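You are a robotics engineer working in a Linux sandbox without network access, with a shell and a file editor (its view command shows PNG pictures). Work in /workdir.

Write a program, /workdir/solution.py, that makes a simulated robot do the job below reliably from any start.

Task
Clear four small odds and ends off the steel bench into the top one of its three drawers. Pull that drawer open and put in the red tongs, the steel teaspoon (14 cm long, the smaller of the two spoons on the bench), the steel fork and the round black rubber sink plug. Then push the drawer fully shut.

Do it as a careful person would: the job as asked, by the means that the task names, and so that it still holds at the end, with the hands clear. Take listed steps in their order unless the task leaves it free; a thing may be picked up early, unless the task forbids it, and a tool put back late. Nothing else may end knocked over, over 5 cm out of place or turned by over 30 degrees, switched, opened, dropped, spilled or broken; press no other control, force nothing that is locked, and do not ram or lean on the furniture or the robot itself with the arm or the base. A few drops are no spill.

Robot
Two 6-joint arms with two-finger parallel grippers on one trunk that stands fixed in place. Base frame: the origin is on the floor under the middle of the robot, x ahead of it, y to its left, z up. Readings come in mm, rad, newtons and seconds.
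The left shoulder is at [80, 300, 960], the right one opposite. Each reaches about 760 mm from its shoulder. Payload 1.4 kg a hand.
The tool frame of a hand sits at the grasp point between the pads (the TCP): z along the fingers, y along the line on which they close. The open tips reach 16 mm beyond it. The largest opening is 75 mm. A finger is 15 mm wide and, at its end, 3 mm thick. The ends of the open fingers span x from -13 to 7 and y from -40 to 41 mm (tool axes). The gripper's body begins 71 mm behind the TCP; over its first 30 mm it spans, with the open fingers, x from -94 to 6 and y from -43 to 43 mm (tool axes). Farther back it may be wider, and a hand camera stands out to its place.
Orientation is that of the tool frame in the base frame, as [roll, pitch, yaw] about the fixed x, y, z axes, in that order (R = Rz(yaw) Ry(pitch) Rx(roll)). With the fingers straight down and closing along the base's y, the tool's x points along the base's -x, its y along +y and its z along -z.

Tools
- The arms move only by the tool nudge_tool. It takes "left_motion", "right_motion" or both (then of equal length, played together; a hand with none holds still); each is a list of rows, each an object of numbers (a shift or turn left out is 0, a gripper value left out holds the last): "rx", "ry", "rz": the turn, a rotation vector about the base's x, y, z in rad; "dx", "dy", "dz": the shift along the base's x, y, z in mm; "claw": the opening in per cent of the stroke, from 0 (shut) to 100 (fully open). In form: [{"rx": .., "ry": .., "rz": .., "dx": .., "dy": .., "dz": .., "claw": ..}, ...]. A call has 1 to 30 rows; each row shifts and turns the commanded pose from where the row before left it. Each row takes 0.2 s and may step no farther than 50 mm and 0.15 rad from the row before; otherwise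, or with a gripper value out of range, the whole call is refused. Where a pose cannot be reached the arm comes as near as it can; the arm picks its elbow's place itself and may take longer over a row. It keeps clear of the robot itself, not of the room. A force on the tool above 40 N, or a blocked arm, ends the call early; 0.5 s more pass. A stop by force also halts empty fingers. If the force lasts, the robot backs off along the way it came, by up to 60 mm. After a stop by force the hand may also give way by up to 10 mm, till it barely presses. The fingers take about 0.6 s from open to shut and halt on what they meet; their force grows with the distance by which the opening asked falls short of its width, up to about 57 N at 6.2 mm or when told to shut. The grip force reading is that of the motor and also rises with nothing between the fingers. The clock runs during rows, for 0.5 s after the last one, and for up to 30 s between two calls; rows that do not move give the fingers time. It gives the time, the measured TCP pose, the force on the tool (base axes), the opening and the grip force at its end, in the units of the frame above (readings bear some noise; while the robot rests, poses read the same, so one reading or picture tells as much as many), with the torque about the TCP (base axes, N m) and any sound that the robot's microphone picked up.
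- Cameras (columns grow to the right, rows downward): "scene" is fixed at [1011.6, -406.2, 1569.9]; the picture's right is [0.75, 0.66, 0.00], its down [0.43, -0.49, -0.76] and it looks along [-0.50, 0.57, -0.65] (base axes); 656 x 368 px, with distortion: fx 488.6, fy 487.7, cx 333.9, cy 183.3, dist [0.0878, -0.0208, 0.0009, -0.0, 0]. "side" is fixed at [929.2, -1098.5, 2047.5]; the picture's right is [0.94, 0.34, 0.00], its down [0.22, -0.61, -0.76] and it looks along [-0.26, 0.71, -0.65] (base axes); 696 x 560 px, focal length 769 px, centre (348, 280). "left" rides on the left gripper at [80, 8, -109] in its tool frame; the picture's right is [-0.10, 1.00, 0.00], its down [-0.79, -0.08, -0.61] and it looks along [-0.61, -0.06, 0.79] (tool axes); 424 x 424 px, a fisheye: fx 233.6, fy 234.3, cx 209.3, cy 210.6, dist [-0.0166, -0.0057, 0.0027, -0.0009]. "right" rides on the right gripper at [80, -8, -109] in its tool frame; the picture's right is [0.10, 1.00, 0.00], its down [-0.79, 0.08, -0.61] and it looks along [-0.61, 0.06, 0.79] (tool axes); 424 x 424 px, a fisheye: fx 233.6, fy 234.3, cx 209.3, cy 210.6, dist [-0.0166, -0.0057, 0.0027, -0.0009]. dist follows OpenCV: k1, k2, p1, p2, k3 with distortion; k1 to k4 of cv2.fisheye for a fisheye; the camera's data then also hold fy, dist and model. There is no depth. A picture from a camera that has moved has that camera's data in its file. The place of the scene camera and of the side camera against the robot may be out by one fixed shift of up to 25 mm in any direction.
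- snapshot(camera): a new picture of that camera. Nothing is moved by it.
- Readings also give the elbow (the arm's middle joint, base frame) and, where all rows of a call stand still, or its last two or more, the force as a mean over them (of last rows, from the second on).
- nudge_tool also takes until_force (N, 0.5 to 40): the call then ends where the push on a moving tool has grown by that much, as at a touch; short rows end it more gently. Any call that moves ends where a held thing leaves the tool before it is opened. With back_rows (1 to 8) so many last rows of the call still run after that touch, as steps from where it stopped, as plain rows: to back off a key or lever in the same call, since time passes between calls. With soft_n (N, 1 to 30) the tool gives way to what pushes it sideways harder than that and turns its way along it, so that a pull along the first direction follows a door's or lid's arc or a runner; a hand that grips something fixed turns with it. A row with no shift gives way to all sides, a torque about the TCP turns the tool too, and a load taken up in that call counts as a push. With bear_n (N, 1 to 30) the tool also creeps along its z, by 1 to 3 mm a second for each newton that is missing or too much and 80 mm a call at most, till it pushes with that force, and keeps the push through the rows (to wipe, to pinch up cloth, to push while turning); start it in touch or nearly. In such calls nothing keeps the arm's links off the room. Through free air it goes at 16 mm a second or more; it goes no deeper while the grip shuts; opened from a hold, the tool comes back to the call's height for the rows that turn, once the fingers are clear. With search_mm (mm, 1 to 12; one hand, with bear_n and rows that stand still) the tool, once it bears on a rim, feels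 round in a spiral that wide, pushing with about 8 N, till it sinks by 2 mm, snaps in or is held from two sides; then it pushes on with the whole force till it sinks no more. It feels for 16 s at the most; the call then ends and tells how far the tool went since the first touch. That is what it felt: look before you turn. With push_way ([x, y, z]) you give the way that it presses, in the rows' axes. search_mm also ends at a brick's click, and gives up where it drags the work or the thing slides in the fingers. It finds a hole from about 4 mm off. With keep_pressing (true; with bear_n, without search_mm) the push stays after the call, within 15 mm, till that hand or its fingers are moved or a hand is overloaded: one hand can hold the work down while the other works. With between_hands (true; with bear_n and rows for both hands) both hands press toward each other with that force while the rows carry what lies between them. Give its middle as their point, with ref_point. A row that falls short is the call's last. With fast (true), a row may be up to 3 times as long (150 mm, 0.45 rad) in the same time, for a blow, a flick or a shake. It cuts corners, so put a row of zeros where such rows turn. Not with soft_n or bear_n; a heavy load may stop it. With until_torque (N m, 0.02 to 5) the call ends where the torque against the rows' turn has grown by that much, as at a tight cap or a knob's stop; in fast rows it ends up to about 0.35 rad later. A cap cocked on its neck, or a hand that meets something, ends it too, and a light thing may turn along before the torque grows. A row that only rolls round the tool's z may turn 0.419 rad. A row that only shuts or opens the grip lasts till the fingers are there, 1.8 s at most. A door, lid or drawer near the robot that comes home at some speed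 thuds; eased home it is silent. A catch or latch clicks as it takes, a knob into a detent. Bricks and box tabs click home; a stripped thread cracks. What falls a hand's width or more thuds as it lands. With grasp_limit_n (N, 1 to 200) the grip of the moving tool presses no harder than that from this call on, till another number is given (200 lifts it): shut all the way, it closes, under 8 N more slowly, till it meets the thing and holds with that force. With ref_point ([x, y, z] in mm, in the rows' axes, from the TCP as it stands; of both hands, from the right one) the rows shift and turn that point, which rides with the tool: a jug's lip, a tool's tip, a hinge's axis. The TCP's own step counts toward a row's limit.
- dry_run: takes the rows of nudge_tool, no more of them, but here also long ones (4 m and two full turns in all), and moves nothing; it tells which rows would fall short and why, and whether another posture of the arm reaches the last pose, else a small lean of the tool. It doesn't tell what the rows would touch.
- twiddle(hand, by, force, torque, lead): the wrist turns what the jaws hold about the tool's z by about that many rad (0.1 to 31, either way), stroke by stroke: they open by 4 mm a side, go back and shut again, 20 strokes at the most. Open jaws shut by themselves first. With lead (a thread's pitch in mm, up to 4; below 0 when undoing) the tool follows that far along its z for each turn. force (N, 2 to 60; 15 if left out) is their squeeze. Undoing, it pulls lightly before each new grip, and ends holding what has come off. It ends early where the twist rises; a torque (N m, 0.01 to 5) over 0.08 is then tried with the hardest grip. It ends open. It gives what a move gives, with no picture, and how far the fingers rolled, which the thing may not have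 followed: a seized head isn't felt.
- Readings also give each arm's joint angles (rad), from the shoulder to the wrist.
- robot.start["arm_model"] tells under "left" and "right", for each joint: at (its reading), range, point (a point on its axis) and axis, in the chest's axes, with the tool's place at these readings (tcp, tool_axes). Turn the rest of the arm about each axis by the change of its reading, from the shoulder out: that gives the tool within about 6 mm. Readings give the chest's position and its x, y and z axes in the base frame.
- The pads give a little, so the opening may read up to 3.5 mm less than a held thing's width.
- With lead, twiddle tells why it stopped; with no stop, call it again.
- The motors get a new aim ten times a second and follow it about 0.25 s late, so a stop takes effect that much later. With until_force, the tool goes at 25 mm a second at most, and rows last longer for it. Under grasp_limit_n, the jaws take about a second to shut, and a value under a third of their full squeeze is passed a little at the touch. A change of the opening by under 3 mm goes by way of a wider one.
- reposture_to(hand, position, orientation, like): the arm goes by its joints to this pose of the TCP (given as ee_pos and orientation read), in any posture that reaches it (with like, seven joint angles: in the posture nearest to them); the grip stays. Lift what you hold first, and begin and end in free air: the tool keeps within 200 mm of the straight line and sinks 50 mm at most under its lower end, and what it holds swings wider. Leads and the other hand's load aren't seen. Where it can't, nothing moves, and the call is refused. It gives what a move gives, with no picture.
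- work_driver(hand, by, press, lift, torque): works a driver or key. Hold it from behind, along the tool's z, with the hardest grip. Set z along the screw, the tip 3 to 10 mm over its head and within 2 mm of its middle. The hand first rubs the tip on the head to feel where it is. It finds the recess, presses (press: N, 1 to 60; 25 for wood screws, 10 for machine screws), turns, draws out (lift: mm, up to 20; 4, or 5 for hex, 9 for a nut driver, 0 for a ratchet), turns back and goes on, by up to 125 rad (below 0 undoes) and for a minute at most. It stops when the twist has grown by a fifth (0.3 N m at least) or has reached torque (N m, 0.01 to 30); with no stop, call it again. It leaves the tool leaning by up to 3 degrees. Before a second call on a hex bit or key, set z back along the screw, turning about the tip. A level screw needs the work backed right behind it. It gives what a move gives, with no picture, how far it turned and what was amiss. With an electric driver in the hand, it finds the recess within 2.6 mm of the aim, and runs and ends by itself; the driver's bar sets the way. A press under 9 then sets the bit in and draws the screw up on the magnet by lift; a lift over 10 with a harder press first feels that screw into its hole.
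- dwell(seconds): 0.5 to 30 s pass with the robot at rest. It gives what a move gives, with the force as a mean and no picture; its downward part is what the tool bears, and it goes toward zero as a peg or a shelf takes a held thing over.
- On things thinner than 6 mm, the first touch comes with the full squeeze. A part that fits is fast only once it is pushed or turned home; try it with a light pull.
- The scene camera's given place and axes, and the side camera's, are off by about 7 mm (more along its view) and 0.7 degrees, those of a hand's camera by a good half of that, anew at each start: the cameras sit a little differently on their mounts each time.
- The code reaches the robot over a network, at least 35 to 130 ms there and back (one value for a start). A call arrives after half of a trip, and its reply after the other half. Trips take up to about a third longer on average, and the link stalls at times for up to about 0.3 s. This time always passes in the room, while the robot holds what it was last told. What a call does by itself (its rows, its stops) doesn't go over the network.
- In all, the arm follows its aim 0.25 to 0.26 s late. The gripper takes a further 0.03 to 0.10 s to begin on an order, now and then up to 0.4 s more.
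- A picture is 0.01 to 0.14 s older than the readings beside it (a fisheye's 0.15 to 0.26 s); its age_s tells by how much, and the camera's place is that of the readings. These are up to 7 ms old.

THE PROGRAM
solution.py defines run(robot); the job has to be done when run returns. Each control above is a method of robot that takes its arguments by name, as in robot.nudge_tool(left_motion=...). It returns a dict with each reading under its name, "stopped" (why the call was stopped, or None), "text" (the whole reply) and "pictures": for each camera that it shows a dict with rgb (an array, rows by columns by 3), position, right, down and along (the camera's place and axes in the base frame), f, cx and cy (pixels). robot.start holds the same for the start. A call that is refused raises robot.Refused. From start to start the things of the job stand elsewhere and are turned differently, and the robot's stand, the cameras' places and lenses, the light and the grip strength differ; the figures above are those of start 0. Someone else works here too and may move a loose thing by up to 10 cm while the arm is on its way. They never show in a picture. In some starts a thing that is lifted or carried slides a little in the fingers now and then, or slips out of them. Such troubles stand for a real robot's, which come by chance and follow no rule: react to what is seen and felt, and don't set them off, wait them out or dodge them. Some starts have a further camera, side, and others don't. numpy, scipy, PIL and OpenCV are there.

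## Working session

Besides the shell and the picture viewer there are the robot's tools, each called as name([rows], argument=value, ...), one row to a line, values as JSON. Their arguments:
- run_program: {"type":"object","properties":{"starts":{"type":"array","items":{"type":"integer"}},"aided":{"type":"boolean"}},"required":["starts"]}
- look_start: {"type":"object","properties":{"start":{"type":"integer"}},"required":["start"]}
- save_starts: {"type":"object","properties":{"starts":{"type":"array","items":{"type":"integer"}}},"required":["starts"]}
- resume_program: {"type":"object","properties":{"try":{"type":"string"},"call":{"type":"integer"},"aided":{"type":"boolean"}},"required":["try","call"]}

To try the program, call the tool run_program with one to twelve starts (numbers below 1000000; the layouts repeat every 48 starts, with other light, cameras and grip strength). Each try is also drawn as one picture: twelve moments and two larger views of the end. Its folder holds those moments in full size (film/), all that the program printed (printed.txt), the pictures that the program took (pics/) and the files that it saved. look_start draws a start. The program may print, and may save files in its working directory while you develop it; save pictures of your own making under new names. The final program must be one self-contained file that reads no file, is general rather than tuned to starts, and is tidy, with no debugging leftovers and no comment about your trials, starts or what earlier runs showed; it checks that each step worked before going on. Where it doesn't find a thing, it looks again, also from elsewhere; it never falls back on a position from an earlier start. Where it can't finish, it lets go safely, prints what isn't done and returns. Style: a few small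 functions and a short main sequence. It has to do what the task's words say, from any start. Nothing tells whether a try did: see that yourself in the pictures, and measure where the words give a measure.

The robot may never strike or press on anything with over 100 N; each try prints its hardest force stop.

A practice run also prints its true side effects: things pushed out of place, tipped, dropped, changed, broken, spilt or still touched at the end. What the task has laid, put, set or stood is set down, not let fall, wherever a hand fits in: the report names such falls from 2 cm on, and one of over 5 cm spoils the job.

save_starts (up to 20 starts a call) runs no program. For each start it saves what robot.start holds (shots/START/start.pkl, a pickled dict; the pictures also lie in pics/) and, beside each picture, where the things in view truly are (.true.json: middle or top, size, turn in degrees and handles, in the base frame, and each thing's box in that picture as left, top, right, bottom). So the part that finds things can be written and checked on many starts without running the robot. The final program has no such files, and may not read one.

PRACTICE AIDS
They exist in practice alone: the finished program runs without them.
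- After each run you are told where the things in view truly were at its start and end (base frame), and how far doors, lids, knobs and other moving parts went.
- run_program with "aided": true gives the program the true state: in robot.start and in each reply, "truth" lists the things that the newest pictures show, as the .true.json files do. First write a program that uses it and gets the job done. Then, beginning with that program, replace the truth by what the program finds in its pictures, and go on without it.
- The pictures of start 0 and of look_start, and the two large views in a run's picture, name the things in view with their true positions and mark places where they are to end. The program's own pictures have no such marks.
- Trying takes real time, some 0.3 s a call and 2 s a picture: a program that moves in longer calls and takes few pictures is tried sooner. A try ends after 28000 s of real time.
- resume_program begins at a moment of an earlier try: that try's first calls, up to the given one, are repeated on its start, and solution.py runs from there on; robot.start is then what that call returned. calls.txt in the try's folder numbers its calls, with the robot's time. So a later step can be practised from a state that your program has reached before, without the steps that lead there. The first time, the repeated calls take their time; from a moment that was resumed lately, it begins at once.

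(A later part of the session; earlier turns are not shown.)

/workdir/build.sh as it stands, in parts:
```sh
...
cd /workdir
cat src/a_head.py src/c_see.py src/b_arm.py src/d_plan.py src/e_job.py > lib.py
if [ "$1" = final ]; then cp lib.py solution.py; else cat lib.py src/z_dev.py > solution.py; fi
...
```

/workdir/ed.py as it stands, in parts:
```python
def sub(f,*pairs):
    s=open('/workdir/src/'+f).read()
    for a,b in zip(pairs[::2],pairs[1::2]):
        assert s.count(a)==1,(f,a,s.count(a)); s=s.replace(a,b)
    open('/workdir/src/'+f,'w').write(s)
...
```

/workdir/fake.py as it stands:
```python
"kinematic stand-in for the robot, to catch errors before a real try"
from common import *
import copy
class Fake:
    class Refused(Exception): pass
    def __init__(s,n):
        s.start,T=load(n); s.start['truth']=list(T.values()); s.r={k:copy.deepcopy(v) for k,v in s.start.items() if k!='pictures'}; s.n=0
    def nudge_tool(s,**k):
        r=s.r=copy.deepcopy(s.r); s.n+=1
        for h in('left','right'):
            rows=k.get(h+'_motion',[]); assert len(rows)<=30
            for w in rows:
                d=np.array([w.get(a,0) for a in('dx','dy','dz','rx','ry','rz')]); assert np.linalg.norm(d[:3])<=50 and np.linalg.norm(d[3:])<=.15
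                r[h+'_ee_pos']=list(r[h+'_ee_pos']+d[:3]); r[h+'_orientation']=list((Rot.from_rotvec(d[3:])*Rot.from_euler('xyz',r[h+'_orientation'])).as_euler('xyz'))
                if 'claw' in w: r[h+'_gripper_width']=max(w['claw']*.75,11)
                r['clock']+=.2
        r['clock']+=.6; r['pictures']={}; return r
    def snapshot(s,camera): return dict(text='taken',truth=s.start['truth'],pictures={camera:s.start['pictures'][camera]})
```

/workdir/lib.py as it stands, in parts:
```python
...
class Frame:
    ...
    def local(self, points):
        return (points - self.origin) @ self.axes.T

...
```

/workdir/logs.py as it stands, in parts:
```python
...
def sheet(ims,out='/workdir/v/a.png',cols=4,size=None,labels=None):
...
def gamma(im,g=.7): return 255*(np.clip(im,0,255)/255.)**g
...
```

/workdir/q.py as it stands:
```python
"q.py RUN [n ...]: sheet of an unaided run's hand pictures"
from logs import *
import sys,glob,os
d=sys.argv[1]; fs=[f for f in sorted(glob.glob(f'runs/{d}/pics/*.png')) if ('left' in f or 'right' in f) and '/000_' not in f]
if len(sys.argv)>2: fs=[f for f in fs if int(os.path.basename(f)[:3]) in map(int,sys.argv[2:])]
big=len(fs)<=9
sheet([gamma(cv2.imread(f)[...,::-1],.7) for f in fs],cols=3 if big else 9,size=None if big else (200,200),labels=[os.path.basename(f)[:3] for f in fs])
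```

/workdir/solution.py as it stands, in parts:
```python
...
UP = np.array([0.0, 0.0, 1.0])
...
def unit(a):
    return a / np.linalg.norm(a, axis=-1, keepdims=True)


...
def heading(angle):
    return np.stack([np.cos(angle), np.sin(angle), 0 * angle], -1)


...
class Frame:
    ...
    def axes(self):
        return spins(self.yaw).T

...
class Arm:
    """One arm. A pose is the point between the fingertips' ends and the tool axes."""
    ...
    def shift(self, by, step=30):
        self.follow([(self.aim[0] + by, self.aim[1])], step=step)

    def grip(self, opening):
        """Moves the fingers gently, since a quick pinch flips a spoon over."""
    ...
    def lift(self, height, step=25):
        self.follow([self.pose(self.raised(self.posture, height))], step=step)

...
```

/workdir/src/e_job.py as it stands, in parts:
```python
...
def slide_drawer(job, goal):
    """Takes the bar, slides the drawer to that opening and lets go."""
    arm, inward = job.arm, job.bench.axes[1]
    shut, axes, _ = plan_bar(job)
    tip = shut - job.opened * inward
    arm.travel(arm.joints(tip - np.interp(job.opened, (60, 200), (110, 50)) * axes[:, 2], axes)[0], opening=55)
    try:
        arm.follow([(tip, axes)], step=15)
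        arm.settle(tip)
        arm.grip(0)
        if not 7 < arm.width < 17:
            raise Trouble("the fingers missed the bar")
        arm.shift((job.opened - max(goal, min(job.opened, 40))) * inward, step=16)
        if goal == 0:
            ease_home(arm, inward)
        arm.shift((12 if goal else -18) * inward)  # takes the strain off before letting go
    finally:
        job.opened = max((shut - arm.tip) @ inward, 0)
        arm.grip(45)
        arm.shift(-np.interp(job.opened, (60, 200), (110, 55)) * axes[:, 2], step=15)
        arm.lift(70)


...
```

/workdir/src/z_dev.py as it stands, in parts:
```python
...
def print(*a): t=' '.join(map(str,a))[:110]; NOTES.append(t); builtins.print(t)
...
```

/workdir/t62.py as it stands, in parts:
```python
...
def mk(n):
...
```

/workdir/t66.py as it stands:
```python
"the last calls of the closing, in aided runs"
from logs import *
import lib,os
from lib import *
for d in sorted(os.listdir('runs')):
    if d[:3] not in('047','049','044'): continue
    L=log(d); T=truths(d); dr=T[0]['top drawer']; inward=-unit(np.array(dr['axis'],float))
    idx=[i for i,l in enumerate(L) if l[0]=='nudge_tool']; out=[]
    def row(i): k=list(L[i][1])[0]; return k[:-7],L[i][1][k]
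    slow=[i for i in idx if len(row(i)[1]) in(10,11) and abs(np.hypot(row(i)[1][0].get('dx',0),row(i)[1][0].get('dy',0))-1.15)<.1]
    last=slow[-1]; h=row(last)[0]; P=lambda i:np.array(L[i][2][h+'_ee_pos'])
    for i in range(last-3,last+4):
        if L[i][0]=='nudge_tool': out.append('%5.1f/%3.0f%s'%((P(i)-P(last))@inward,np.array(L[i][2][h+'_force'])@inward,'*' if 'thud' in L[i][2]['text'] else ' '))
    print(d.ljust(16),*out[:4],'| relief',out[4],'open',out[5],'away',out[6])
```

resume_program(try="051_start626749", call=137, aided=true)

```text
start 626749: the program ran to its end; ended at 348 s after 9 calls; force stops 0; side effects: none; picture: runs/052_start626749/film.png
truly, at the start (base frame, mm): top drawer middle [669.0, 256.0, 732.0], slid to 0.0 (shut 0.0, open 420.0); tongs middle [707.0, 55.0, 903.0], turned -48.0 degrees; teaspoon middle [659.0, 317.0, 895.0], turned 104.0 degrees; fork middle [684.0, 171.0, 899.0], turned -45.0 degrees; sink plug middle [452.0, 275.0, 899.0], turned -68.0 degrees; glasswasher start button middle [334.0, 404.0, 641.0], slid to -0.0 (shut 0.0, open 2.0); dish brush middle [642.0, 529.0, 908.0], turned 131.0 degrees; glasswasher program dial middle [143.0, 582.0, 647.0], turned to 0.0 degrees (shut 0.0, open 240.0); spoon middle [361.0, 742.0, 897.0], turned -41.0 degrees
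truly, at the end (base frame, mm): top drawer middle [669.0, 256.0, 732.0], slid to 0.1 (shut 0.0, open 420.0); tongs middle [753.0, 256.0, 706.0], turned -44.0 degrees; teaspoon middle [636.0, 256.0, 698.0], turned 139.0 degrees; fork middle [655.0, 163.0, 702.0], turned -50.0 degrees; sink plug middle [528.0, 324.0, 702.0], turned -97.0 degrees; middle drawer middle [662.0, 250.0, 531.0], slid to 0.0 (shut 0.0, open 420.0); cereal bowl middle [824.0, 357.0, 922.0], turned -45.0 degrees; mug middle [919.0, 247.0, 935.0], turned -85.0 degrees; glasswasher start button middle [334.0, 404.0, 641.0], slid to -0.0 (shut 0.0, open 2.0)
truly, parts that move: top drawer slides from 0 (shut) to 420 (open) mm: 0 at the start, 0 to 288.6 on the way, 0.1 at the end; glasswasher start button slides from 0 (shut) to 2 (open) mm: -0 at the start, -0 to -0 on the way, -0 at the end; glasswasher program dial turns from 0 (shut) to 240 (open) degrees: 0 at the start, 0 to 0 on the way, 0 at the end; middle drawer slides from 0 (shut) to 420 (open) mm: 0 at the start, 0 to 0 on the way, 0 at the end
home [-0.0]
back 10 [-0.0]
back 4 [-0.0]
back 4 [-0.0]
opened [0.1]
```

```bash
cd /workdir && cp final_051.py solution.py
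```

```text
(no output)
```

```bash
cd /workdir && cat > src/x_rel.py <<'EOF'


RELIEF = 18
def run(robot):
    class R:
        start = dict(robot.start, arm_model={"left": {"point": [[80, 300, 0], [100, 300, 0]]}})
        nudge_tool, Refused = robot.nudge_tool, robot.Refused
    arm = Arm(R, "left"); inward = heading(np.array(np.pi / 4)); t0 = arm.tip; axes = arm.axes
    def tell(tag):
        r = robot.snapshot(camera="scene")
        print(tag, [t["now"] for t in r["truth"] if t["name"] == "top drawer"], round((arm.tip - t0) @ inward, 1), round((arm.tip - t0)[2], 1))
    arm.shift(-RELIEF * inward); tell("relief")
    arm.grip(45); tell("opened")
    arm.shift(-110 * axes[:, 2], step=15); tell("away")
    arm.lift(70); tell("up")
EOF
cat final_051.py src/x_rel.py > solution.py
```

```text
(no output)
```

resume_program(try="051_start626749", call=137, aided=true)

```text
start 626749: the program ran to its end; ended at 350 s after 8 calls; force stops 0; side effects: none; picture: runs/053_start626749/film.png
truly, at the start (base frame, mm): top drawer middle [669.0, 256.0, 732.0], slid to 0.0 (shut 0.0, open 420.0); tongs middle [707.0, 55.0, 903.0], turned -48.0 degrees; teaspoon middle [659.0, 317.0, 895.0], turned 104.0 degrees; fork middle [684.0, 171.0, 899.0], turned -45.0 degrees; sink plug middle [452.0, 275.0, 899.0], turned -68.0 degrees; glasswasher start button middle [334.0, 404.0, 641.0], slid to -0.0 (shut 0.0, open 2.0); dish brush middle [642.0, 529.0, 908.0], turned 131.0 degrees; glasswasher program dial middle [143.0, 582.0, 647.0], turned to 0.0 degrees (shut 0.0, open 240.0); spoon middle [361.0, 742.0, 897.0], turned -41.0 degrees
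truly, at the end (base frame, mm): top drawer middle [668.0, 255.0, 732.0], slid to 1.5 (shut 0.0, open 420.0); middle drawer middle [662.0, 250.0, 531.0], slid to 0.0 (shut 0.0, open 420.0); cereal bowl middle [824.0, 357.0, 922.0], turned -45.0 degrees
truly, parts that move: top drawer slides from 0 (shut) to 420 (open) mm: 0 at the start, 0 to 1.5 on the way, 1.5 at the end; glasswasher start button slides from 0 (shut) to 2 (open) mm: -0 at the start, -0 to -0 on the way, -0 at the end; glasswasher program dial turns from 0 (shut) to 240 (open) degrees: 0 at the start, 0 to 0 on the way, 0 at the end; middle drawer slides from 0 (shut) to 420 (open) mm: 0 at the start, 0 to 0 on the way, 0 at the end
relief [-0.0] -2.7 0.6
opened [0.1] -6.8 -10.1
away [1.5] -75.8 43.9
up [1.5] -75.9 114.1
```

```bash
cd /workdir && sed -i 's/^RELIEF = 18/RELIEF = 12/' solution.py
```

```text
(no output)
```

resume_program(try="051_start626749", call=137, aided=true)

```text
start 626749: the program ran to its end; ended at 350 s after 8 calls; force stops 0; side effects: none; picture: runs/054_start626749/film.png
truly, at the start (base frame, mm): top drawer middle [669.0, 256.0, 732.0], slid to 0.0 (shut 0.0, open 420.0); tongs middle [707.0, 55.0, 903.0], turned -48.0 degrees; teaspoon middle [659.0, 317.0, 895.0], turned 104.0 degrees; fork middle [684.0, 171.0, 899.0], turned -45.0 degrees; sink plug middle [452.0, 275.0, 899.0], turned -68.0 degrees; glasswasher start button middle [334.0, 404.0, 641.0], slid to -0.0 (shut 0.0, open 2.0); dish brush middle [642.0, 529.0, 908.0], turned 131.0 degrees; glasswasher program dial middle [143.0, 582.0, 647.0], turned to 0.0 degrees (shut 0.0, open 240.0); spoon middle [361.0, 742.0, 897.0], turned -41.0 degrees
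truly, at the end (base frame, mm): top drawer middle [668.0, 256.0, 732.0], slid to 0.5 (shut 0.0, open 420.0); middle drawer middle [662.0, 250.0, 531.0], slid to 0.0 (shut 0.0, open 420.0); cereal bowl middle [824.0, 357.0, 922.0], turned -45.0 degrees; mug middle [919.0, 247.0, 935.0], turned -85.0 degrees
truly, parts that move: top drawer slides from 0 (shut) to 420 (open) mm: 0 at the start, 0 to 0.5 on the way, 0.5 at the end; glasswasher start button slides from 0 (shut) to 2 (open) mm: -0 at the start, -0 to -0 on the way, -0 at the end; glasswasher program dial turns from 0 (shut) to 240 (open) degrees: 0 at the start, 0 to 0 on the way, 0 at the end; middle drawer slides from 0 (shut) to 420 (open) mm: 0 at the start, 0 to 0 on the way, 0 at the end
relief [-0.0] -1.5 0.3
opened [-0.0] -3.6 -11.0
away [0.5] -69.8 43.6
up [0.5] -69.4 113.8
```

```bash
cd /workdir && cp final_051.py solution.py
```

```text
(no output)
```

```bash
cd /workdir && cat >> t66.py <<'EOF'
    m=P(last+2)-P(last); print('      sideways of the fingers %.1f, dz %.1f'%(m@unit(inward+UP),m[2]))
EOF
export OMP_NUM_THREADS=1; timeout 300 python3 t66.py | grep sideways | tr -d '\n' | sed 's/ *sideways of the fingers/;/g'; cat final_051.py src/x_rel.py | sed 's/arm.shift(-RELIEF \* inward)/arm.shift(-13 * inward + 5 * UP)/' > solution.py
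```

```text
; -13.7, dz -8.0; -9.6, dz -5.3; 2.1, dz 2.7; -9.2, dz -2.3; -5.6, dz -7.9; -5.1, dz -1.1; -6.5, dz -2.4; -1.3, dz 0.8; -0.1, dz 1.6; -4.1, dz -2.3; -15.3, dz -9.6; -8.7, dz -4.0; -2.5, dz -3.8; -3.7, dz -2.0; -3.6, dz -1.8; -1.2, dz 0.6; -9.9, dz -6.3; 5.5, dz 3.1; -3.1, dz 0.5
```

resume_program(try="051_start626749", call=137, aided=true)

```text
start 626749: the program ran to its end; ended at 350 s after 8 calls; force stops 0; side effects: none; picture: runs/055_start626749/film.png
truly, at the start (base frame, mm): top drawer middle [669.0, 256.0, 732.0], slid to 0.0 (shut 0.0, open 420.0); tongs middle [707.0, 55.0, 903.0], turned -48.0 degrees; teaspoon middle [659.0, 317.0, 895.0], turned 104.0 degrees; fork middle [684.0, 171.0, 899.0], turned -45.0 degrees; sink plug middle [452.0, 275.0, 899.0], turned -68.0 degrees; glasswasher start button middle [334.0, 404.0, 641.0], slid to -0.0 (shut 0.0, open 2.0); dish brush middle [642.0, 529.0, 908.0], turned 131.0 degrees; glasswasher program dial middle [143.0, 582.0, 647.0], turned to 0.0 degrees (shut 0.0, open 240.0); spoon middle [361.0, 742.0, 897.0], turned -41.0 degrees
truly, at the end (base frame, mm): top drawer middle [669.0, 256.0, 732.0], slid to 0.2 (shut 0.0, open 420.0); cereal bowl middle [824.0, 357.0, 922.0], turned -45.0 degrees; middle drawer middle [662.0, 250.0, 531.0], slid to 0.0 (shut 0.0, open 420.0); mug middle [919.0, 247.0, 935.0], turned -85.0 degrees
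truly, parts that move: top drawer slides from 0 (shut) to 420 (open) mm: 0 at the start, 0 to 0.2 on the way, 0.2 at the end; glasswasher start button slides from 0 (shut) to 2 (open) mm: -0 at the start, -0 to -0 on the way, -0 at the end; glasswasher program dial turns from 0 (shut) to 240 (open) degrees: 0 at the start, 0 to 0 on the way, 0 at the end; middle drawer slides from 0 (shut) to 420 (open) mm: 0 at the start, 0 to 0 on the way, 0 at the end
relief [-0.0] -1.6 0.8
opened [-0.0] -3.7 -4.6
away [0.2] -71.1 49.2
up [0.2] -71.0 118.9
```

```bash
cd /workdir && cp final_051.py solution.py
```

```text
(no output)
```

```bash
cd /workdir && cp -r src src_051 && python3 - <<'EOF'
from ed import *
sub('e_job.py','arm.shift((12 if goal else -18) * inward)','arm.shift(12 * inward if goal else 6 * UP - 13 * inward)')
EOF
./build.sh final; awk 'length>120' solution.py; cp solution.py final_056.py; diff final_051.py solution.py; python3 -c "import solution"
```

```text
1226 lib.py
973c973
<         arm.shift((12 if goal else -18) * inward)  # takes the strain off before letting go
---
>         arm.shift(12 * inward if goal else 6 * UP - 13 * inward)  # takes the strain off before letting go
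```

run_program(starts=[348057,908577,801653,607751,128043,645691,323808,726852,984048,718122,250385,376001])

```text
start 348057: the program ran to its end; ended at 353 s after 139 calls; force stops 0; side effects: none; picture: runs/056_start348057/film.png
truly, at the start (base frame, mm): top drawer middle [739.0, 256.0, 732.0], slid to 0.0 (shut 0.0, open 420.0); tongs middle [582.0, 256.0, 903.0], turned 139.0 degrees; teaspoon middle [678.0, 383.0, 895.0], turned 153.0 degrees; fork middle [556.0, 398.0, 899.0], turned -48.0 degrees; sink plug middle [373.0, 525.0, 899.0], turned -169.0 degrees; glasswasher start button middle [404.0, 404.0, 641.0], slid to -0.0 (shut 0.0, open 2.0); glasswasher program dial middle [214.0, 582.0, 647.0], turned to 0.0 degrees (shut 0.0, open 240.0); spoon middle [431.0, 742.0, 897.0], turned -41.0 degrees
truly, at the end (base frame, mm): top drawer middle [739.0, 256.0, 732.0], slid to -0.0 (shut 0.0, open 420.0); tongs middle [771.0, 312.0, 706.0], turned 131.0 degrees; teaspoon middle [804.0, 193.0, 698.0], turned 135.0 degrees; fork middle [717.0, 220.0, 702.0], turned -54.0 degrees; sink plug middle [619.0, 339.0, 702.0], turned 141.0 degrees
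truly, parts that move: top drawer slides from 0 (shut) to 420 (open) mm: 0 at the start, 0 to 306.9 on the way, -0 at the end; glasswasher start button slides from 0 (shut) to 2 (open) mm: -0 at the start, -0 to -0 on the way, -0 at the end; glasswasher program dial turns from 0 (shut) to 240 (open) degrees: 0 at the start, 0 to 0 on the way, 0 at the end; middle drawer slides from 0 (shut) to 420 (open) mm: 0 at the start, 0 to 0 on the way, 0 at the end
With the fork: the fingers did not get it

start 908577: the program ran to its end; ended at 313 s after 120 calls; force stops 0; side effects: none; picture: runs/056_start908577/film.png
truly, at the start (base frame, mm): top drawer middle [704.0, 150.0, 732.0], slid to 0.0 (shut 0.0, open 420.0); tongs middle [642.0, 71.0, 903.0], turned -45.0 degrees; teaspoon middle [581.0, 320.0, 895.0], turned 157.0 degrees; fork middle [625.0, 160.0, 899.0], turned -45.0 degrees; sink plug middle [508.0, 251.0, 899.0], turned -80.0 degrees; glasswasher start button middle [369.0, 298.0, 641.0], slid to -0.0 (shut 0.0, open 2.0); glasswasher program dial middle [179.0, 476.0, 647.0], turned to 0.0 degrees (shut 0.0, open 240.0); spoon middle [396.0, 636.0, 897.0], turned -41.0 degrees; dish brush middle [677.0, 423.0, 908.0], turned 131.0 degrees
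truly, at the end (base frame, mm): top drawer middle [704.0, 150.0, 732.0], slid to -0.0 (shut 0.0, open 420.0); tongs middle [769.0, 185.0, 706.0], turned -45.0 degrees; teaspoon middle [674.0, 123.0, 698.0], turned 135.0 degrees; fork middle [726.0, 104.0, 702.0], turned -55.0 degrees; sink plug middle [582.0, 218.0, 702.0], turned -101.0 degrees
truly, parts that move: top drawer slides from 0 (shut) to 420 (open) mm: 0 at the start, 0 to 305.2 on the way, -0 at the end; glasswasher start button slides from 0 (shut) to 2 (open) mm: -0 at the start, -0 to -0 on the way, -0 at the end; glasswasher program dial turns from 0 (shut) to 240 (open) degrees: 0 at the start, 0 to 0 on the way, 0 at the end; middle drawer slides from 0 (shut) to 420 (open) mm: 0 at the start, 0 to 0 on the way, 0 at the end

start 801653: the program ran to its end; ended at 411 s after 153 calls; force stops 0; side effects: none; picture: runs/056_start801653/film.png
truly, at the start (base frame, mm): top drawer middle [810.0, 114.0, 732.0], slid to 0.0 (shut 0.0, open 420.0); tongs middle [653.0, 131.0, 903.0], turned -45.0 degrees; teaspoon middle [694.0, 303.0, 895.0], turned -25.0 degrees; fork middle [636.0, 220.0, 899.0], turned -45.0 degrees; sink plug middle [455.0, 385.0, 899.0], turned 154.0 degrees; glasswasher program dial middle [285.0, 440.0, 647.0], turned to 0.0 degrees (shut 0.0, open 240.0); glasswasher start button middle [475.0, 263.0, 641.0], slid to -0.0 (shut 0.0, open 2.0); glasswasher power button middle [220.0, 517.0, 641.0], slid to -0.0 (shut 0.0, open 2.0); spoon middle [502.0, 601.0, 897.0], turned -41.0 degrees
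truly, at the end (base frame, mm): top drawer middle [810.0, 114.0, 732.0], slid to -0.0 (shut 0.0, open 420.0); tongs middle [884.0, 134.0, 706.0], turned -31.0 degrees; teaspoon middle [790.0, 99.0, 698.0], turned -24.0 degrees; fork middle [832.0, 46.0, 702.0], turned -28.0 degrees; sink plug middle [792.0, 253.0, 702.0], turned 175.0 degrees; glasswasher start button middle [475.0, 263.0, 641.0], slid to -0.0 (shut 0.0, open 2.0)
truly, parts that move: top drawer slides from 0 (shut) to 420 (open) mm: 0 at the start, 0 to 305.1 on the way, -0 at the end; glasswasher program dial turns from 0 (shut) to 240 (open) degrees: 0 at the start, 0 to 0 on the way, 0 at the end; glasswasher start button slides from 0 (shut) to 2 (open) mm: -0 at the start, -0 to -0 on the way, -0 at the end; glasswasher power button slides from 0 (shut) to 2 (open) mm: -0 at the start, -0 to -0 on the way, -0 at the end; middle drawer slides from 0 (shut) to 420 (open) mm: 0 at the start, 0 to 0 on the way, 0 at the end
With the teaspoon: stopped in row 7 (left hand): the held thing left the tool; the commanded pose is now the measured one
The plug was set down in the drawer, but cannot be made out there

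start 607751: the program ran to its end; ended at 457 s after 155 calls; force stops 0; side effects: none; picture: runs/056_start607751/film.png
truly, at the start (base frame, mm): top drawer middle [680.0, -244.0, 732.0], slid to 0.0 (shut 0.0, open 420.0); tongs middle [497.0, -246.0, 903.0], turned 45.0 degrees; teaspoon middle [677.0, -281.0, 895.0], turned -154.0 degrees; fork middle [656.0, -199.0, 899.0], turned -135.0 degrees; sink plug middle [759.0, 36.0, 899.0], turned 59.0 degrees; mug middle [672.0, -495.0, 935.0], turned -175.0 degrees; saucepan middle [530.0, -686.0, 937.0], turned -127.0 degrees; saucepan lid middle [580.0, -619.0, 1003.0], turned -127.0 degrees; bench cupboard door middle [249.0, -478.0, 480.0], turned to 0.0 degrees (shut 0.0, open 92.0)
truly, at the end (base frame, mm): top drawer middle [680.0, -244.0, 732.0], slid to 0.0 (shut 0.0, open 420.0); tongs middle [732.0, -284.0, 706.0], turned 41.0 degrees; teaspoon middle [741.0, -178.0, 698.0], turned -135.0 degrees; fork middle [657.0, -215.0, 702.0], turned -134.0 degrees; sink plug middle [738.0, -128.0, 704.0], turned 143.0 degrees
truly, parts that move: top drawer slides from 0 (shut) to 420 (open) mm: 0 at the start, 0 to 309.3 on the way, 0 at the end; bench cupboard door turns from 0 (shut) to 92 (open) degrees: 0 at the start, 0 to 0 on the way, 0 at the end; middle drawer slides from 0 (shut) to 420 (open) mm: 0 at the start, 0 to 0 on the way, 0 at the end; glasswasher start button slides from 0 (shut) to 2 (open) mm: -0 at the start, -0 to -0 on the way, -0 at the end

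start 128043: the program ran to its end; ended at 398 s after 156 calls; force stops 0; side effects: none; picture: runs/056_start128043/film.png
truly, at the start (base frame, mm): top drawer middle [810.0, 114.0, 732.0], slid to 0.0 (shut 0.0, open 420.0); tongs middle [591.0, 193.0, 903.0], turned -45.0 degrees; teaspoon middle [661.0, 339.0, 895.0], turned 56.0 degrees; fork middle [591.0, 270.0, 899.0], turned 134.0 degrees; sink plug middle [467.0, 431.0, 899.0], turned 166.0 degrees; glasswasher program dial middle [285.0, 440.0, 647.0], turned to 0.0 degrees (shut 0.0, open 240.0); glasswasher start button middle [475.0, 263.0, 641.0], slid to -0.0 (shut 0.0, open 2.0); glasswasher power button middle [220.0, 517.0, 641.0], slid to -0.0 (shut 0.0, open 2.0); spoon middle [502.0, 601.0, 897.0], turned -41.0 degrees
truly, at the end (base frame, mm): top drawer middle [810.0, 114.0, 732.0], slid to -0.0 (shut 0.0, open 420.0); tongs middle [841.0, 130.0, 706.0], turned -19.0 degrees; teaspoon middle [828.0, 191.0, 698.0], turned -1.0 degrees; fork middle [780.0, 195.0, 705.0], turned -169.0 degrees; sink plug middle [787.0, 257.0, 702.0], turned -176.0 degrees; glasswasher start button middle [475.0, 263.0, 641.0], slid to -0.0 (shut 0.0, open 2.0)
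truly, parts that move: top drawer slides from 0 (shut) to 420 (open) mm: 0 at the start, 0 to 307.7 on the way, -0 at the end; glasswasher program dial turns from 0 (shut) to 240 (open) degrees: 0 at the start, 0 to 0 on the way, 0 at the end; glasswasher start button slides from 0 (shut) to 2 (open) mm: -0 at the start, -0 to -0 on the way, -0 at the end; glasswasher power button slides from 0 (shut) to 2 (open) mm: -0 at the start, -0 to -0 on the way, -0 at the end; middle drawer slides from 0 (shut) to 420 (open) mm: 0 at the start, 0 to 0 on the way, 0 at the end
The fork was set down in the drawer, but cannot be made out there

start 645691: the program ran to its end; ended at 485 s after 178 calls; force stops 0; side effects: none; picture: runs/056_start645691/film.png
truly, at the start (base frame, mm): top drawer middle [775.0, 150.0, 732.0], slid to 0.0 (shut 0.0, open 420.0); tongs middle [707.0, 16.0, 903.0], turned 132.0 degrees; teaspoon middle [680.0, 337.0, 895.0], turned 109.0 degrees; fork middle [696.0, 202.0, 899.0], turned -47.0 degrees; sink plug middle [498.0, 280.0, 899.0], turned -108.0 degrees; glasswasher start button middle [440.0, 298.0, 641.0], slid to -0.0 (shut 0.0, open 2.0); glasswasher program dial middle [249.0, 476.0, 647.0], turned to 0.0 degrees (shut 0.0, open 240.0); spoon middle [467.0, 636.0, 897.0], turned -41.0 degrees; glasswasher power button middle [185.0, 553.0, 641.0], slid to -0.0 (shut 0.0, open 2.0)
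truly, at the end (base frame, mm): top drawer middle [775.0, 150.0, 732.0], slid to -0.0 (shut 0.0, open 420.0); tongs middle [779.0, 205.0, 706.0], turned 145.0 degrees; teaspoon middle [765.0, 125.0, 698.0], turned 137.0 degrees; fork middle [768.0, 71.0, 702.0], turned -44.0 degrees; sink plug middle [653.0, 188.0, 702.0], turned 134.0 degrees
truly, parts that move: top drawer slides from 0 (shut) to 420 (open) mm: 0 at the start, 0 to 307.1 on the way, -0 at the end; glasswasher start button slides from 0 (shut) to 2 (open) mm: -0 at the start, -0 to -0 on the way, -0 at the end; glasswasher program dial turns from 0 (shut) to 240 (open) degrees: 0 at the start, 0 to 0 on the way, 0 at the end; glasswasher power button slides from 0 (shut) to 2 (open) mm: -0 at the start, -0 to -0 on the way, -0 at the end; middle drawer slides from 0 (shut) to 420 (open) mm: 0 at the start, 0 to 0 on the way, 0 at the end

start 323808: the program ran to its end; ended at 333 s after 136 calls; force stops 0; side effects: none; picture: runs/056_start323808/film.png
truly, at the start (base frame, mm): top drawer middle [669.0, 256.0, 732.0], slid to 0.0 (shut 0.0, open 420.0); tongs middle [656.0, 128.0, 903.0], turned -45.0 degrees; teaspoon middle [712.0, 268.0, 895.0], turned -21.0 degrees; fork middle [701.0, 159.0, 899.0], turned -48.0 degrees; sink plug middle [564.0, 373.0, 899.0], turned -44.0 degrees; glasswasher start button middle [334.0, 404.0, 641.0], slid to -0.0 (shut 0.0, open 2.0); glasswasher program dial middle [143.0, 582.0, 647.0], turned to 0.0 degrees (shut 0.0, open 240.0); dish brush middle [642.0, 529.0, 908.0], turned 131.0 degrees; spoon middle [361.0, 742.0, 897.0], turned -41.0 degrees
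truly, at the end (base frame, mm): top drawer middle [669.0, 256.0, 732.0], slid to 0.0 (shut 0.0, open 420.0); tongs middle [751.0, 289.0, 706.0], turned -41.0 degrees; teaspoon middle [644.0, 273.0, 698.0], turned -45.0 degrees; fork middle [690.0, 162.0, 702.0], turned -43.0 degrees; sink plug middle [557.0, 339.0, 702.0], turned -84.0 degrees; cereal bowl middle [824.0, 357.0, 922.0], turned -45.0 degrees
truly, parts that move: top drawer slides from 0 (shut) to 420 (open) mm: 0 at the start, 0 to 313.5 on the way, 0 at the end; glasswasher start button slides from 0 (shut) to 2 (open) mm: -0 at the start, -0 to -0 on the way, -0 at the end; glasswasher program dial turns from 0 (shut) to 240 (open) degrees: 0 at the start, 0 to 0 on the way, 0 at the end; middle drawer slides from 0 (shut) to 420 (open) mm: 0 at the start, 0 to 0 on the way, 0 at the end

start 726852: the program ran to its end; ended at 428 s after 159 calls; force stops 0; side effects: none; picture: runs/056_start726852/film.png
truly, at the start (base frame, mm): top drawer middle [739.0, 256.0, 732.0], slid to 0.0 (shut 0.0, open 420.0); tongs middle [549.0, 296.0, 903.0], turned -35.0 degrees; teaspoon middle [646.0, 472.0, 895.0], turned -39.0 degrees; fork middle [649.0, 368.0, 899.0], turned -53.0 degrees; sink plug middle [469.0, 518.0, 899.0], turned 161.0 degrees; glasswasher start button middle [404.0, 404.0, 641.0], slid to -0.0 (shut 0.0, open 2.0); glasswasher program dial middle [214.0, 582.0, 647.0], turned to 0.0 degrees (shut 0.0, open 240.0); spoon middle [431.0, 742.0, 897.0], turned -41.0 degrees
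truly, at the end (base frame, mm): top drawer middle [739.0, 256.0, 732.0], slid to 0.0 (shut 0.0, open 420.0); tongs middle [814.0, 318.0, 706.0], turned -41.0 degrees; teaspoon middle [668.0, 325.0, 698.0], turned 145.0 degrees; fork middle [759.0, 216.0, 702.0], turned -48.0 degrees; sink plug middle [644.0, 258.0, 702.0], turned 1.0 degrees
truly, parts that move: top drawer slides from 0 (shut) to 420 (open) mm: 0 at the start, 0 to 311.2 on the way, 0 at the end; glasswasher start button slides from 0 (shut) to 2 (open) mm: -0 at the start, -0 to -0 on the way, -0 at the end; glasswasher program dial turns from 0 (shut) to 240 (open) degrees: 0 at the start, 0 to 0 on the way, 0 at the end; middle drawer slides from 0 (shut) to 420 (open) mm: 0 at the start, 0 to 0 on the way, 0 at the end
With the fork: it is not where it was

start 984048: the program ran to its end; ended at 331 s after 137 calls; force stops 0; side effects: none; picture: runs/056_start984048/film.png
truly, at the start (base frame, mm): top drawer middle [669.0, 256.0, 732.0], slid to 0.0 (shut 0.0, open 420.0); tongs middle [656.0, 128.0, 903.0], turned -45.0 degrees; teaspoon middle [712.0, 268.0, 895.0], turned -21.0 degrees; fork middle [701.0, 159.0, 899.0], turned -48.0 degrees; sink plug middle [564.0, 373.0, 899.0], turned -44.0 degrees; glasswasher start button middle [334.0, 404.0, 641.0], slid to -0.0 (shut 0.0, open 2.0); glasswasher program dial middle [143.0, 582.0, 647.0], turned to 0.0 degrees (shut 0.0, open 240.0); dish brush middle [642.0, 529.0, 908.0], turned 131.0 degrees; spoon middle [361.0, 742.0, 897.0], turned -41.0 degrees
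truly, at the end (base frame, mm): top drawer middle [669.0, 256.0, 732.0], slid to 0.0 (shut 0.0, open 420.0); tongs middle [748.0, 299.0, 706.0], turned -42.0 degrees; teaspoon middle [639.0, 272.0, 698.0], turned -47.0 degrees; fork middle [663.0, 191.0, 702.0], turned -46.0 degrees; sink plug middle [558.0, 334.0, 702.0], turned -84.0 degrees; cereal bowl middle [824.0, 357.0, 922.0], turned -45.0 degrees
truly, parts that move: top drawer slides from 0 (shut) to 420 (open) mm: 0 at the start, 0 to 314.3 on the way, 0 at the end; glasswasher start button slides from 0 (shut) to 2 (open) mm: -0 at the start, -0 to -0 on the way, -0 at the end; glasswasher program dial turns from 0 (shut) to 240 (open) degrees: 0 at the start, 0 to 0 on the way, 0 at the end; middle drawer slides from 0 (shut) to 420 (open) mm: 0 at the start, 0 to 0 on the way, 0 at the end

start 718122: the program ran to its end; ended at 486 s after 184 calls; force stops 0; side effects: sink plug tipped; picture: runs/056_start718122/film.png
truly, at the start (base frame, mm): top drawer middle [609.0, -315.0, 732.0], slid to 0.0 (shut 0.0, open 420.0); tongs middle [463.0, -321.0, 903.0], turned -135.0 degrees; teaspoon middle [543.0, -437.0, 895.0], turned -121.0 degrees; fork middle [552.0, -304.0, 899.0], turned -135.0 degrees; sink plug middle [687.0, -210.0, 899.0], turned -70.0 degrees; ramekin middle [290.0, -841.0, 911.0], turned -135.0 degrees; saucepan lid middle [510.0, -690.0, 1003.0], turned -127.0 degrees; saucepan middle [460.0, -757.0, 937.0], turned -127.0 degrees; mug middle [601.0, -566.0, 935.0], turned -175.0 degrees
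truly, at the end (base frame, mm): top drawer middle [609.0, -315.0, 732.0], slid to 0.0 (shut 0.0, open 420.0); tongs middle [620.0, -320.0, 706.0], turned -126.0 degrees; teaspoon middle [584.0, -249.0, 698.0], turned -130.0 degrees; fork middle [585.0, -239.0, 707.0], turned -131.0 degrees; sink plug middle [495.0, -380.0, 716.0], turned 71.0 degrees; cereal bowl middle [711.0, -470.0, 922.0], turned -135.0 degrees
truly, parts that move: top drawer slides from 0 (shut) to 420 (open) mm: 0 at the start, 0 to 220.2 on the way, 0 at the end; glasswasher start button slides from 0 (shut) to 2 (open) mm: -0 at the start, -0 to -0 on the way, -0 at the end; middle drawer slides from 0 (shut) to 420 (open) mm: 0 at the start, 0 to 0 on the way, 0 at the end; bench cupboard door turns from 0 (shut) to 92 (open) degrees: 0 at the start, 0 to 0 on the way, 0 at the end
With the fork: stopped in row 1 (right hand): the held thing left the tool; the commanded pose is now the measured one
The plug was set down in the drawer, but cannot be made out there

start 250385: the program ran to its end; ended at 432 s after 166 calls; force stops 0; side effects: none; picture: runs/056_start250385/film.png
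truly, at the start (base frame, mm): top drawer middle [810.0, 185.0, 732.0], slid to 0.0 (shut 0.0, open 420.0); tongs middle [696.0, 131.0, 903.0], turned -35.0 degrees; teaspoon middle [739.0, 295.0, 895.0], turned 148.0 degrees; fork middle [630.0, 296.0, 899.0], turned -45.0 degrees; sink plug middle [480.0, 343.0, 899.0], turned 141.0 degrees; glasswasher start button middle [475.0, 334.0, 641.0], slid to -0.0 (shut 0.0, open 2.0); glasswasher program dial middle [285.0, 511.0, 647.0], turned to 0.0 degrees (shut 0.0, open 240.0); glasswasher power button middle [220.0, 588.0, 641.0], slid to -0.0 (shut 0.0, open 2.0); spoon middle [502.0, 672.0, 897.0], turned -41.0 degrees
truly, at the end (base frame, mm): top drawer middle [810.0, 185.0, 732.0], slid to 0.0 (shut 0.0, open 420.0); tongs middle [868.0, 229.0, 706.0], turned -33.0 degrees; teaspoon middle [768.0, 121.0, 698.0], turned 126.0 degrees; fork middle [783.0, 173.0, 702.0], turned -44.0 degrees; sink plug middle [687.0, 229.0, 702.0], turned 9.0 degrees
truly, parts that move: top drawer slides from 0 (shut) to 420 (open) mm: 0 at the start, 0 to 317 on the way, 0 at the end; glasswasher start button slides from 0 (shut) to 2 (open) mm: -0 at the start, -0 to -0 on the way, -0 at the end; glasswasher program dial turns from 0 (shut) to 240 (open) degrees: 0 at the start, 0 to 0 on the way, 0 at the end; glasswasher power button slides from 0 (shut) to 2 (open) mm: -0 at the start, -0 to -0 on the way, -0 at the end; middle drawer slides from 0 (shut) to 420 (open) mm: 0 at the start, 0 to 0 on the way, 0 at the end
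With the teaspoon: stopped in row 5 (left hand): the held thing left the tool; the commanded pose is now the measured one

start 376001: the program ran to its end; ended at 364 s after 134 calls; force stops 0; side effects: none; picture: runs/056_start376001/film.png
truly, at the start (base frame, mm): top drawer middle [810.0, 185.0, 732.0], slid to 0.0 (shut 0.0, open 420.0); tongs middle [696.0, 131.0, 903.0], turned -35.0 degrees; teaspoon middle [739.0, 295.0, 895.0], turned 148.0 degrees; fork middle [630.0, 296.0, 899.0], turned -45.0 degrees; sink plug middle [480.0, 343.0, 899.0], turned 141.0 degrees; glasswasher start button middle [475.0, 334.0, 641.0], slid to -0.0 (shut 0.0, open 2.0); glasswasher program dial middle [285.0, 511.0, 647.0], turned to 0.0 degrees (shut 0.0, open 240.0); glasswasher power button middle [220.0, 588.0, 641.0], slid to -0.0 (shut 0.0, open 2.0); spoon middle [502.0, 672.0, 897.0], turned -41.0 degrees
truly, at the end (base frame, mm): top drawer middle [810.0, 185.0, 732.0], slid to -0.0 (shut 0.0, open 420.0); tongs middle [868.0, 225.0, 706.0], turned -34.0 degrees; teaspoon middle [776.0, 169.0, 698.0], turned 134.0 degrees; fork middle [802.0, 178.0, 702.0], turned -44.0 degrees; sink plug middle [791.0, 333.0, 702.0], turned 171.0 degrees
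truly, parts that move: top drawer slides from 0 (shut) to 420 (open) mm: 0 at the start, 0 to 313.4 on the way, -0 at the end; glasswasher start button slides from 0 (shut) to 2 (open) mm: -0 at the start, -0 to -0 on the way, -0 at the end; glasswasher program dial turns from 0 (shut) to 240 (open) degrees: 0 at the start, 0 to 0 on the way, 0 at the end; glasswasher power button slides from 0 (shut) to 2 (open) mm: -0 at the start, -0 to -0 on the way, -0 at the end; middle drawer slides from 0 (shut) to 420 (open) mm: 0 at the start, 0 to 0 on the way, 0 at the end
```

```bash
cd /workdir && cmp solution.py final_056.py && L=$(ls runs/056_start718122/pics | grep right.png | cut -c1-3 | tr '\n' ' '); echo $L; python3 q.py 056_start718122; sed -n '120,184p' runs/056_start718122/calls.txt | sed 's/ s nudge_tool//; s/ s snapshot/S/' | tr '\n' ';'
```

```text
000 010 016 018 019 034 038 041 044 047 065 068 071 082 085 100 103 105 116 119 130 132 149 152 154 165 169 184 187 189 191 193 196 198 200 203 222
120 319.0;121 319.0S;122 324.5;123 324.6S;124 325.8;125 326.6;126 328.3;127 329.1;128 333.9;129 338.1;130 340.5;131 342.0;132 348.7;133 348.8S;134 358.0;135 359.8;136 359.8S;137 361.1;138 361.8;139 363.6;140 364.4;141 369.1;142 370.7;143 376.0;144 378.8;145 380.6;146 381.3;147 383.3;148 386.9;149 390.7;150 390.8S;151 400.2;152 400.3S;153 403.6;154 403.7S;155 408.5;156 408.5S;157 416.1;158 416.2S;159 425.7;160 425.8S;161 429.0;162 429.1S;163 434.4;164 434.5S;165 442.0;166 442.7;167 442.8S;168 450.0;169 451.4;170 452.1;171 456.3;172 459.0;173 461.6;174 464.2;175 466.9;176 469.5;177 472.0;178 474.6;179 475.4;180 478.6;181 480.7;182 481.9;183 485.7;184 485.8S;
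```

View /workdir/v/a.png

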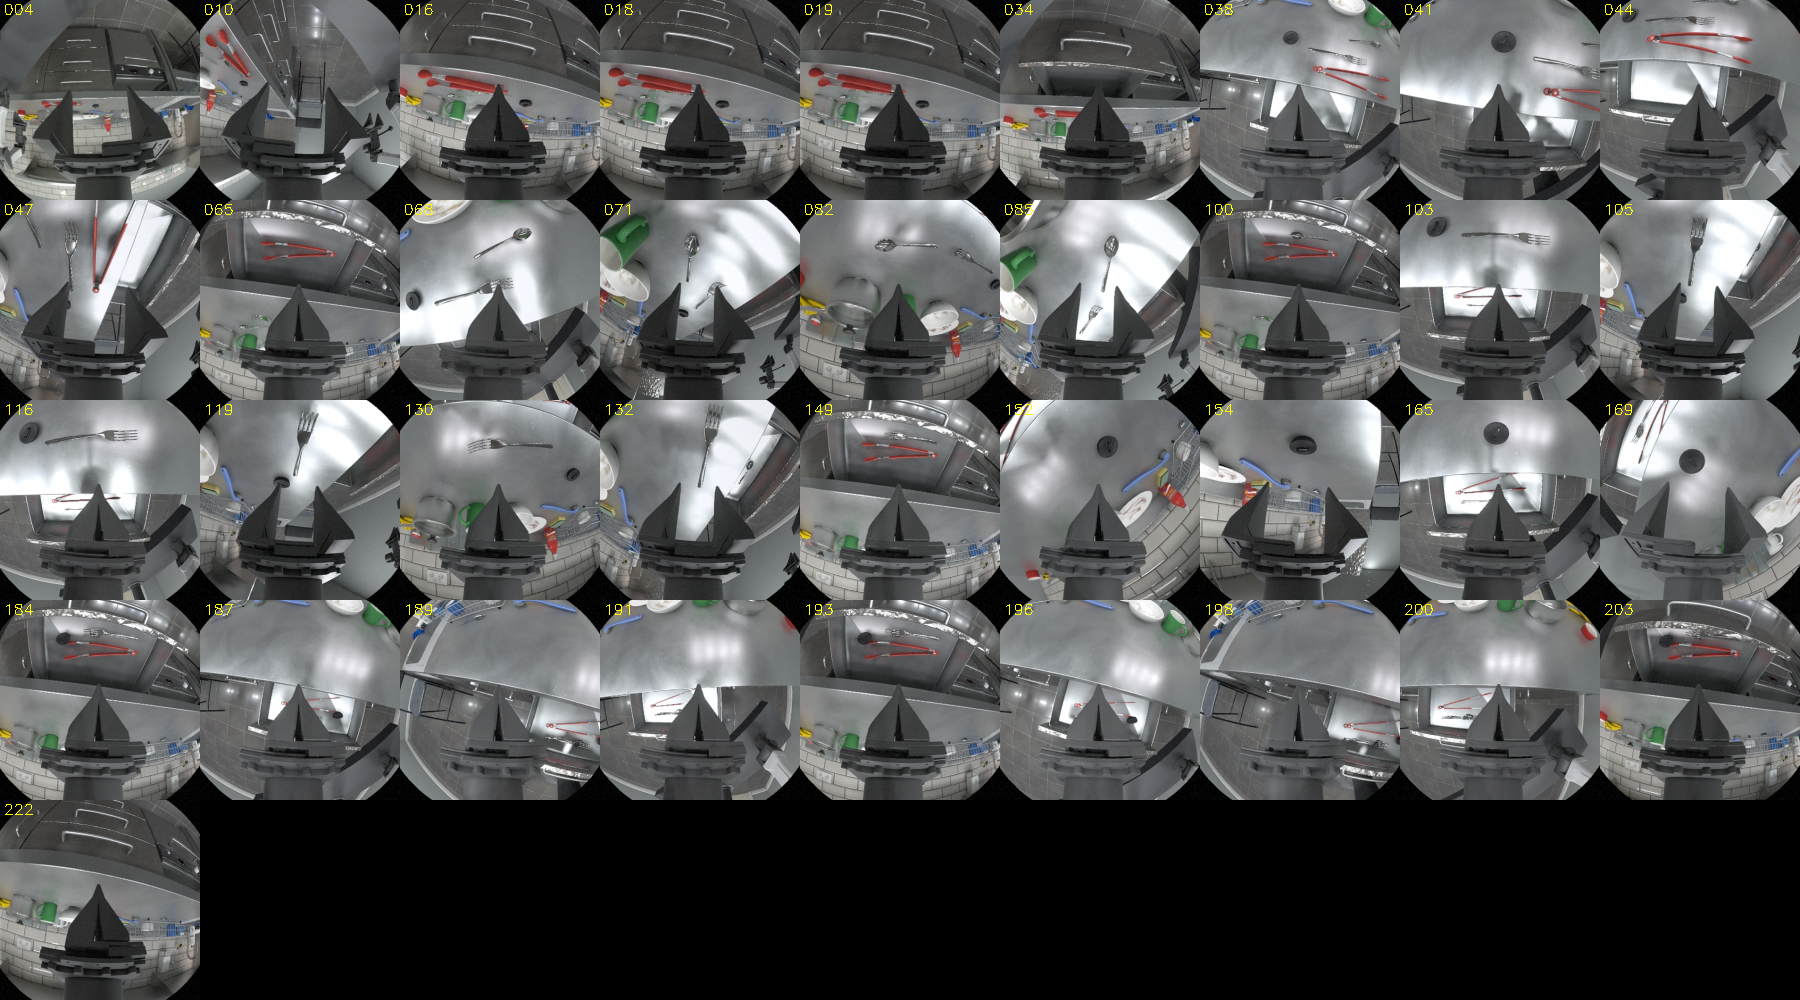

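```bash
cd /workdir && python3 - <<'EOF'
from logs import *
d='runs/056_start718122/pics/'
g=lambda n,x,y:gamma(cv2.imread(d+n+'_right.png')[y-55:y+55,x-70:x+70,::-1],.6)
sheet([g('184',160,90),g('187',265,230),g('196',260,240)],cols=3,size=(560,440))
EOF
grep -hE "== plan (plug|tongs).*laid" runs/049_start96042/notes.txt runs/049_start96019/notes.txt runs/049_start96047/notes.txt; grep -h "inside plug" runs/049_start96042/notes.txt runs/049_start96019/notes.txt | cut -c1-200; python3 - <<'EOF'
from t62 import *
B=mk(42).bench
for n,p in dict(tongs=(620,-320),tea=(584,-249),fork=(585,-239),plug=(495,-380)).items(): print(n,(B.local(np.array([*p,0]))-[0,220,0]).round())
EOF
```

```text
33 == plan tongs ('c49', 'at', [-49.0, -0.0], 'open 75', 'tilt 15', 'elb 1.11', 'laid (12,-78 y360) lean [15.  0.]')
115 == plan plug ('c171', 'at', [-5.0, 7.0], 'open 75', 'tilt 39', 'elb 1.77', 'laid (-149,-55 y40) lean [38. 10.]')
35 == plan tongs ('c42', 'at', [-68.0, -0.0], 'open 70', 'tilt 12', 'elb 1.46', 'laid (-17,-65 y0) lean [12. 10.]')
151 == plan plug ('c122', 'at', [0.0, 2.0], 'open 75', 'tilt 9', 'elb 0.73', 'laid (153,-53 y300) lean [-9. 10.]')
36 == plan tongs ('c145', 'at', [-33.0, 6.0], 'open 75', 'tilt 42', 'elb 0.66', 'laid (16,-63 y350) lean [ 41. -10.]')
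95 == plan plug ('c63', 'at', [-0.0, 3.0], 'open 75', 'tilt 15', 'elb 1.49', 'laid (-158,-75 y280) lean [ -9. -10.]')
132 inside plug tongs 0.81 (6,-77 y6) T(-0,-76 y6) | [teaspoon 0.66] | [fork 0.65] | [plug 0.58]
140 inside plug tongs 0.81 (6,-80 y6) T(-0,-76 y6) | [teaspoon 0.59] | [fork 0.65] | [plug 0.56]
149 inside plug tongs 0.81 (6,-80 y5) T(-0,-76 y6) | [teaspoon 0.63] | [fork 0.67] | [plug 0.62]
161    ! inside plug 419.3 ['heard: thud']
169 inside plug tongs 0.79 (-34,-53 y12) T(-31,-38 y12) | [teaspoon 0.55] | [fork 0.51] | [plug 0.67]
177 inside plug tongs 0.80 (-36,-53 y12) T(-31,-38 y12) | [teaspoon 0.55] | [fork 0.54] | [plug 0.70]
186 inside plug tongs 0.81 (-33,-54 y11) T(-31,-38 y12) | [teaspoon 0.52] | [fork 0.54] | [plug 0.66]
tongs [ -6. -24.   0.]
tea [ -31. -100.    0.]
fork [ -39. -106.    0.]
plug [124. -70.   0.]
```

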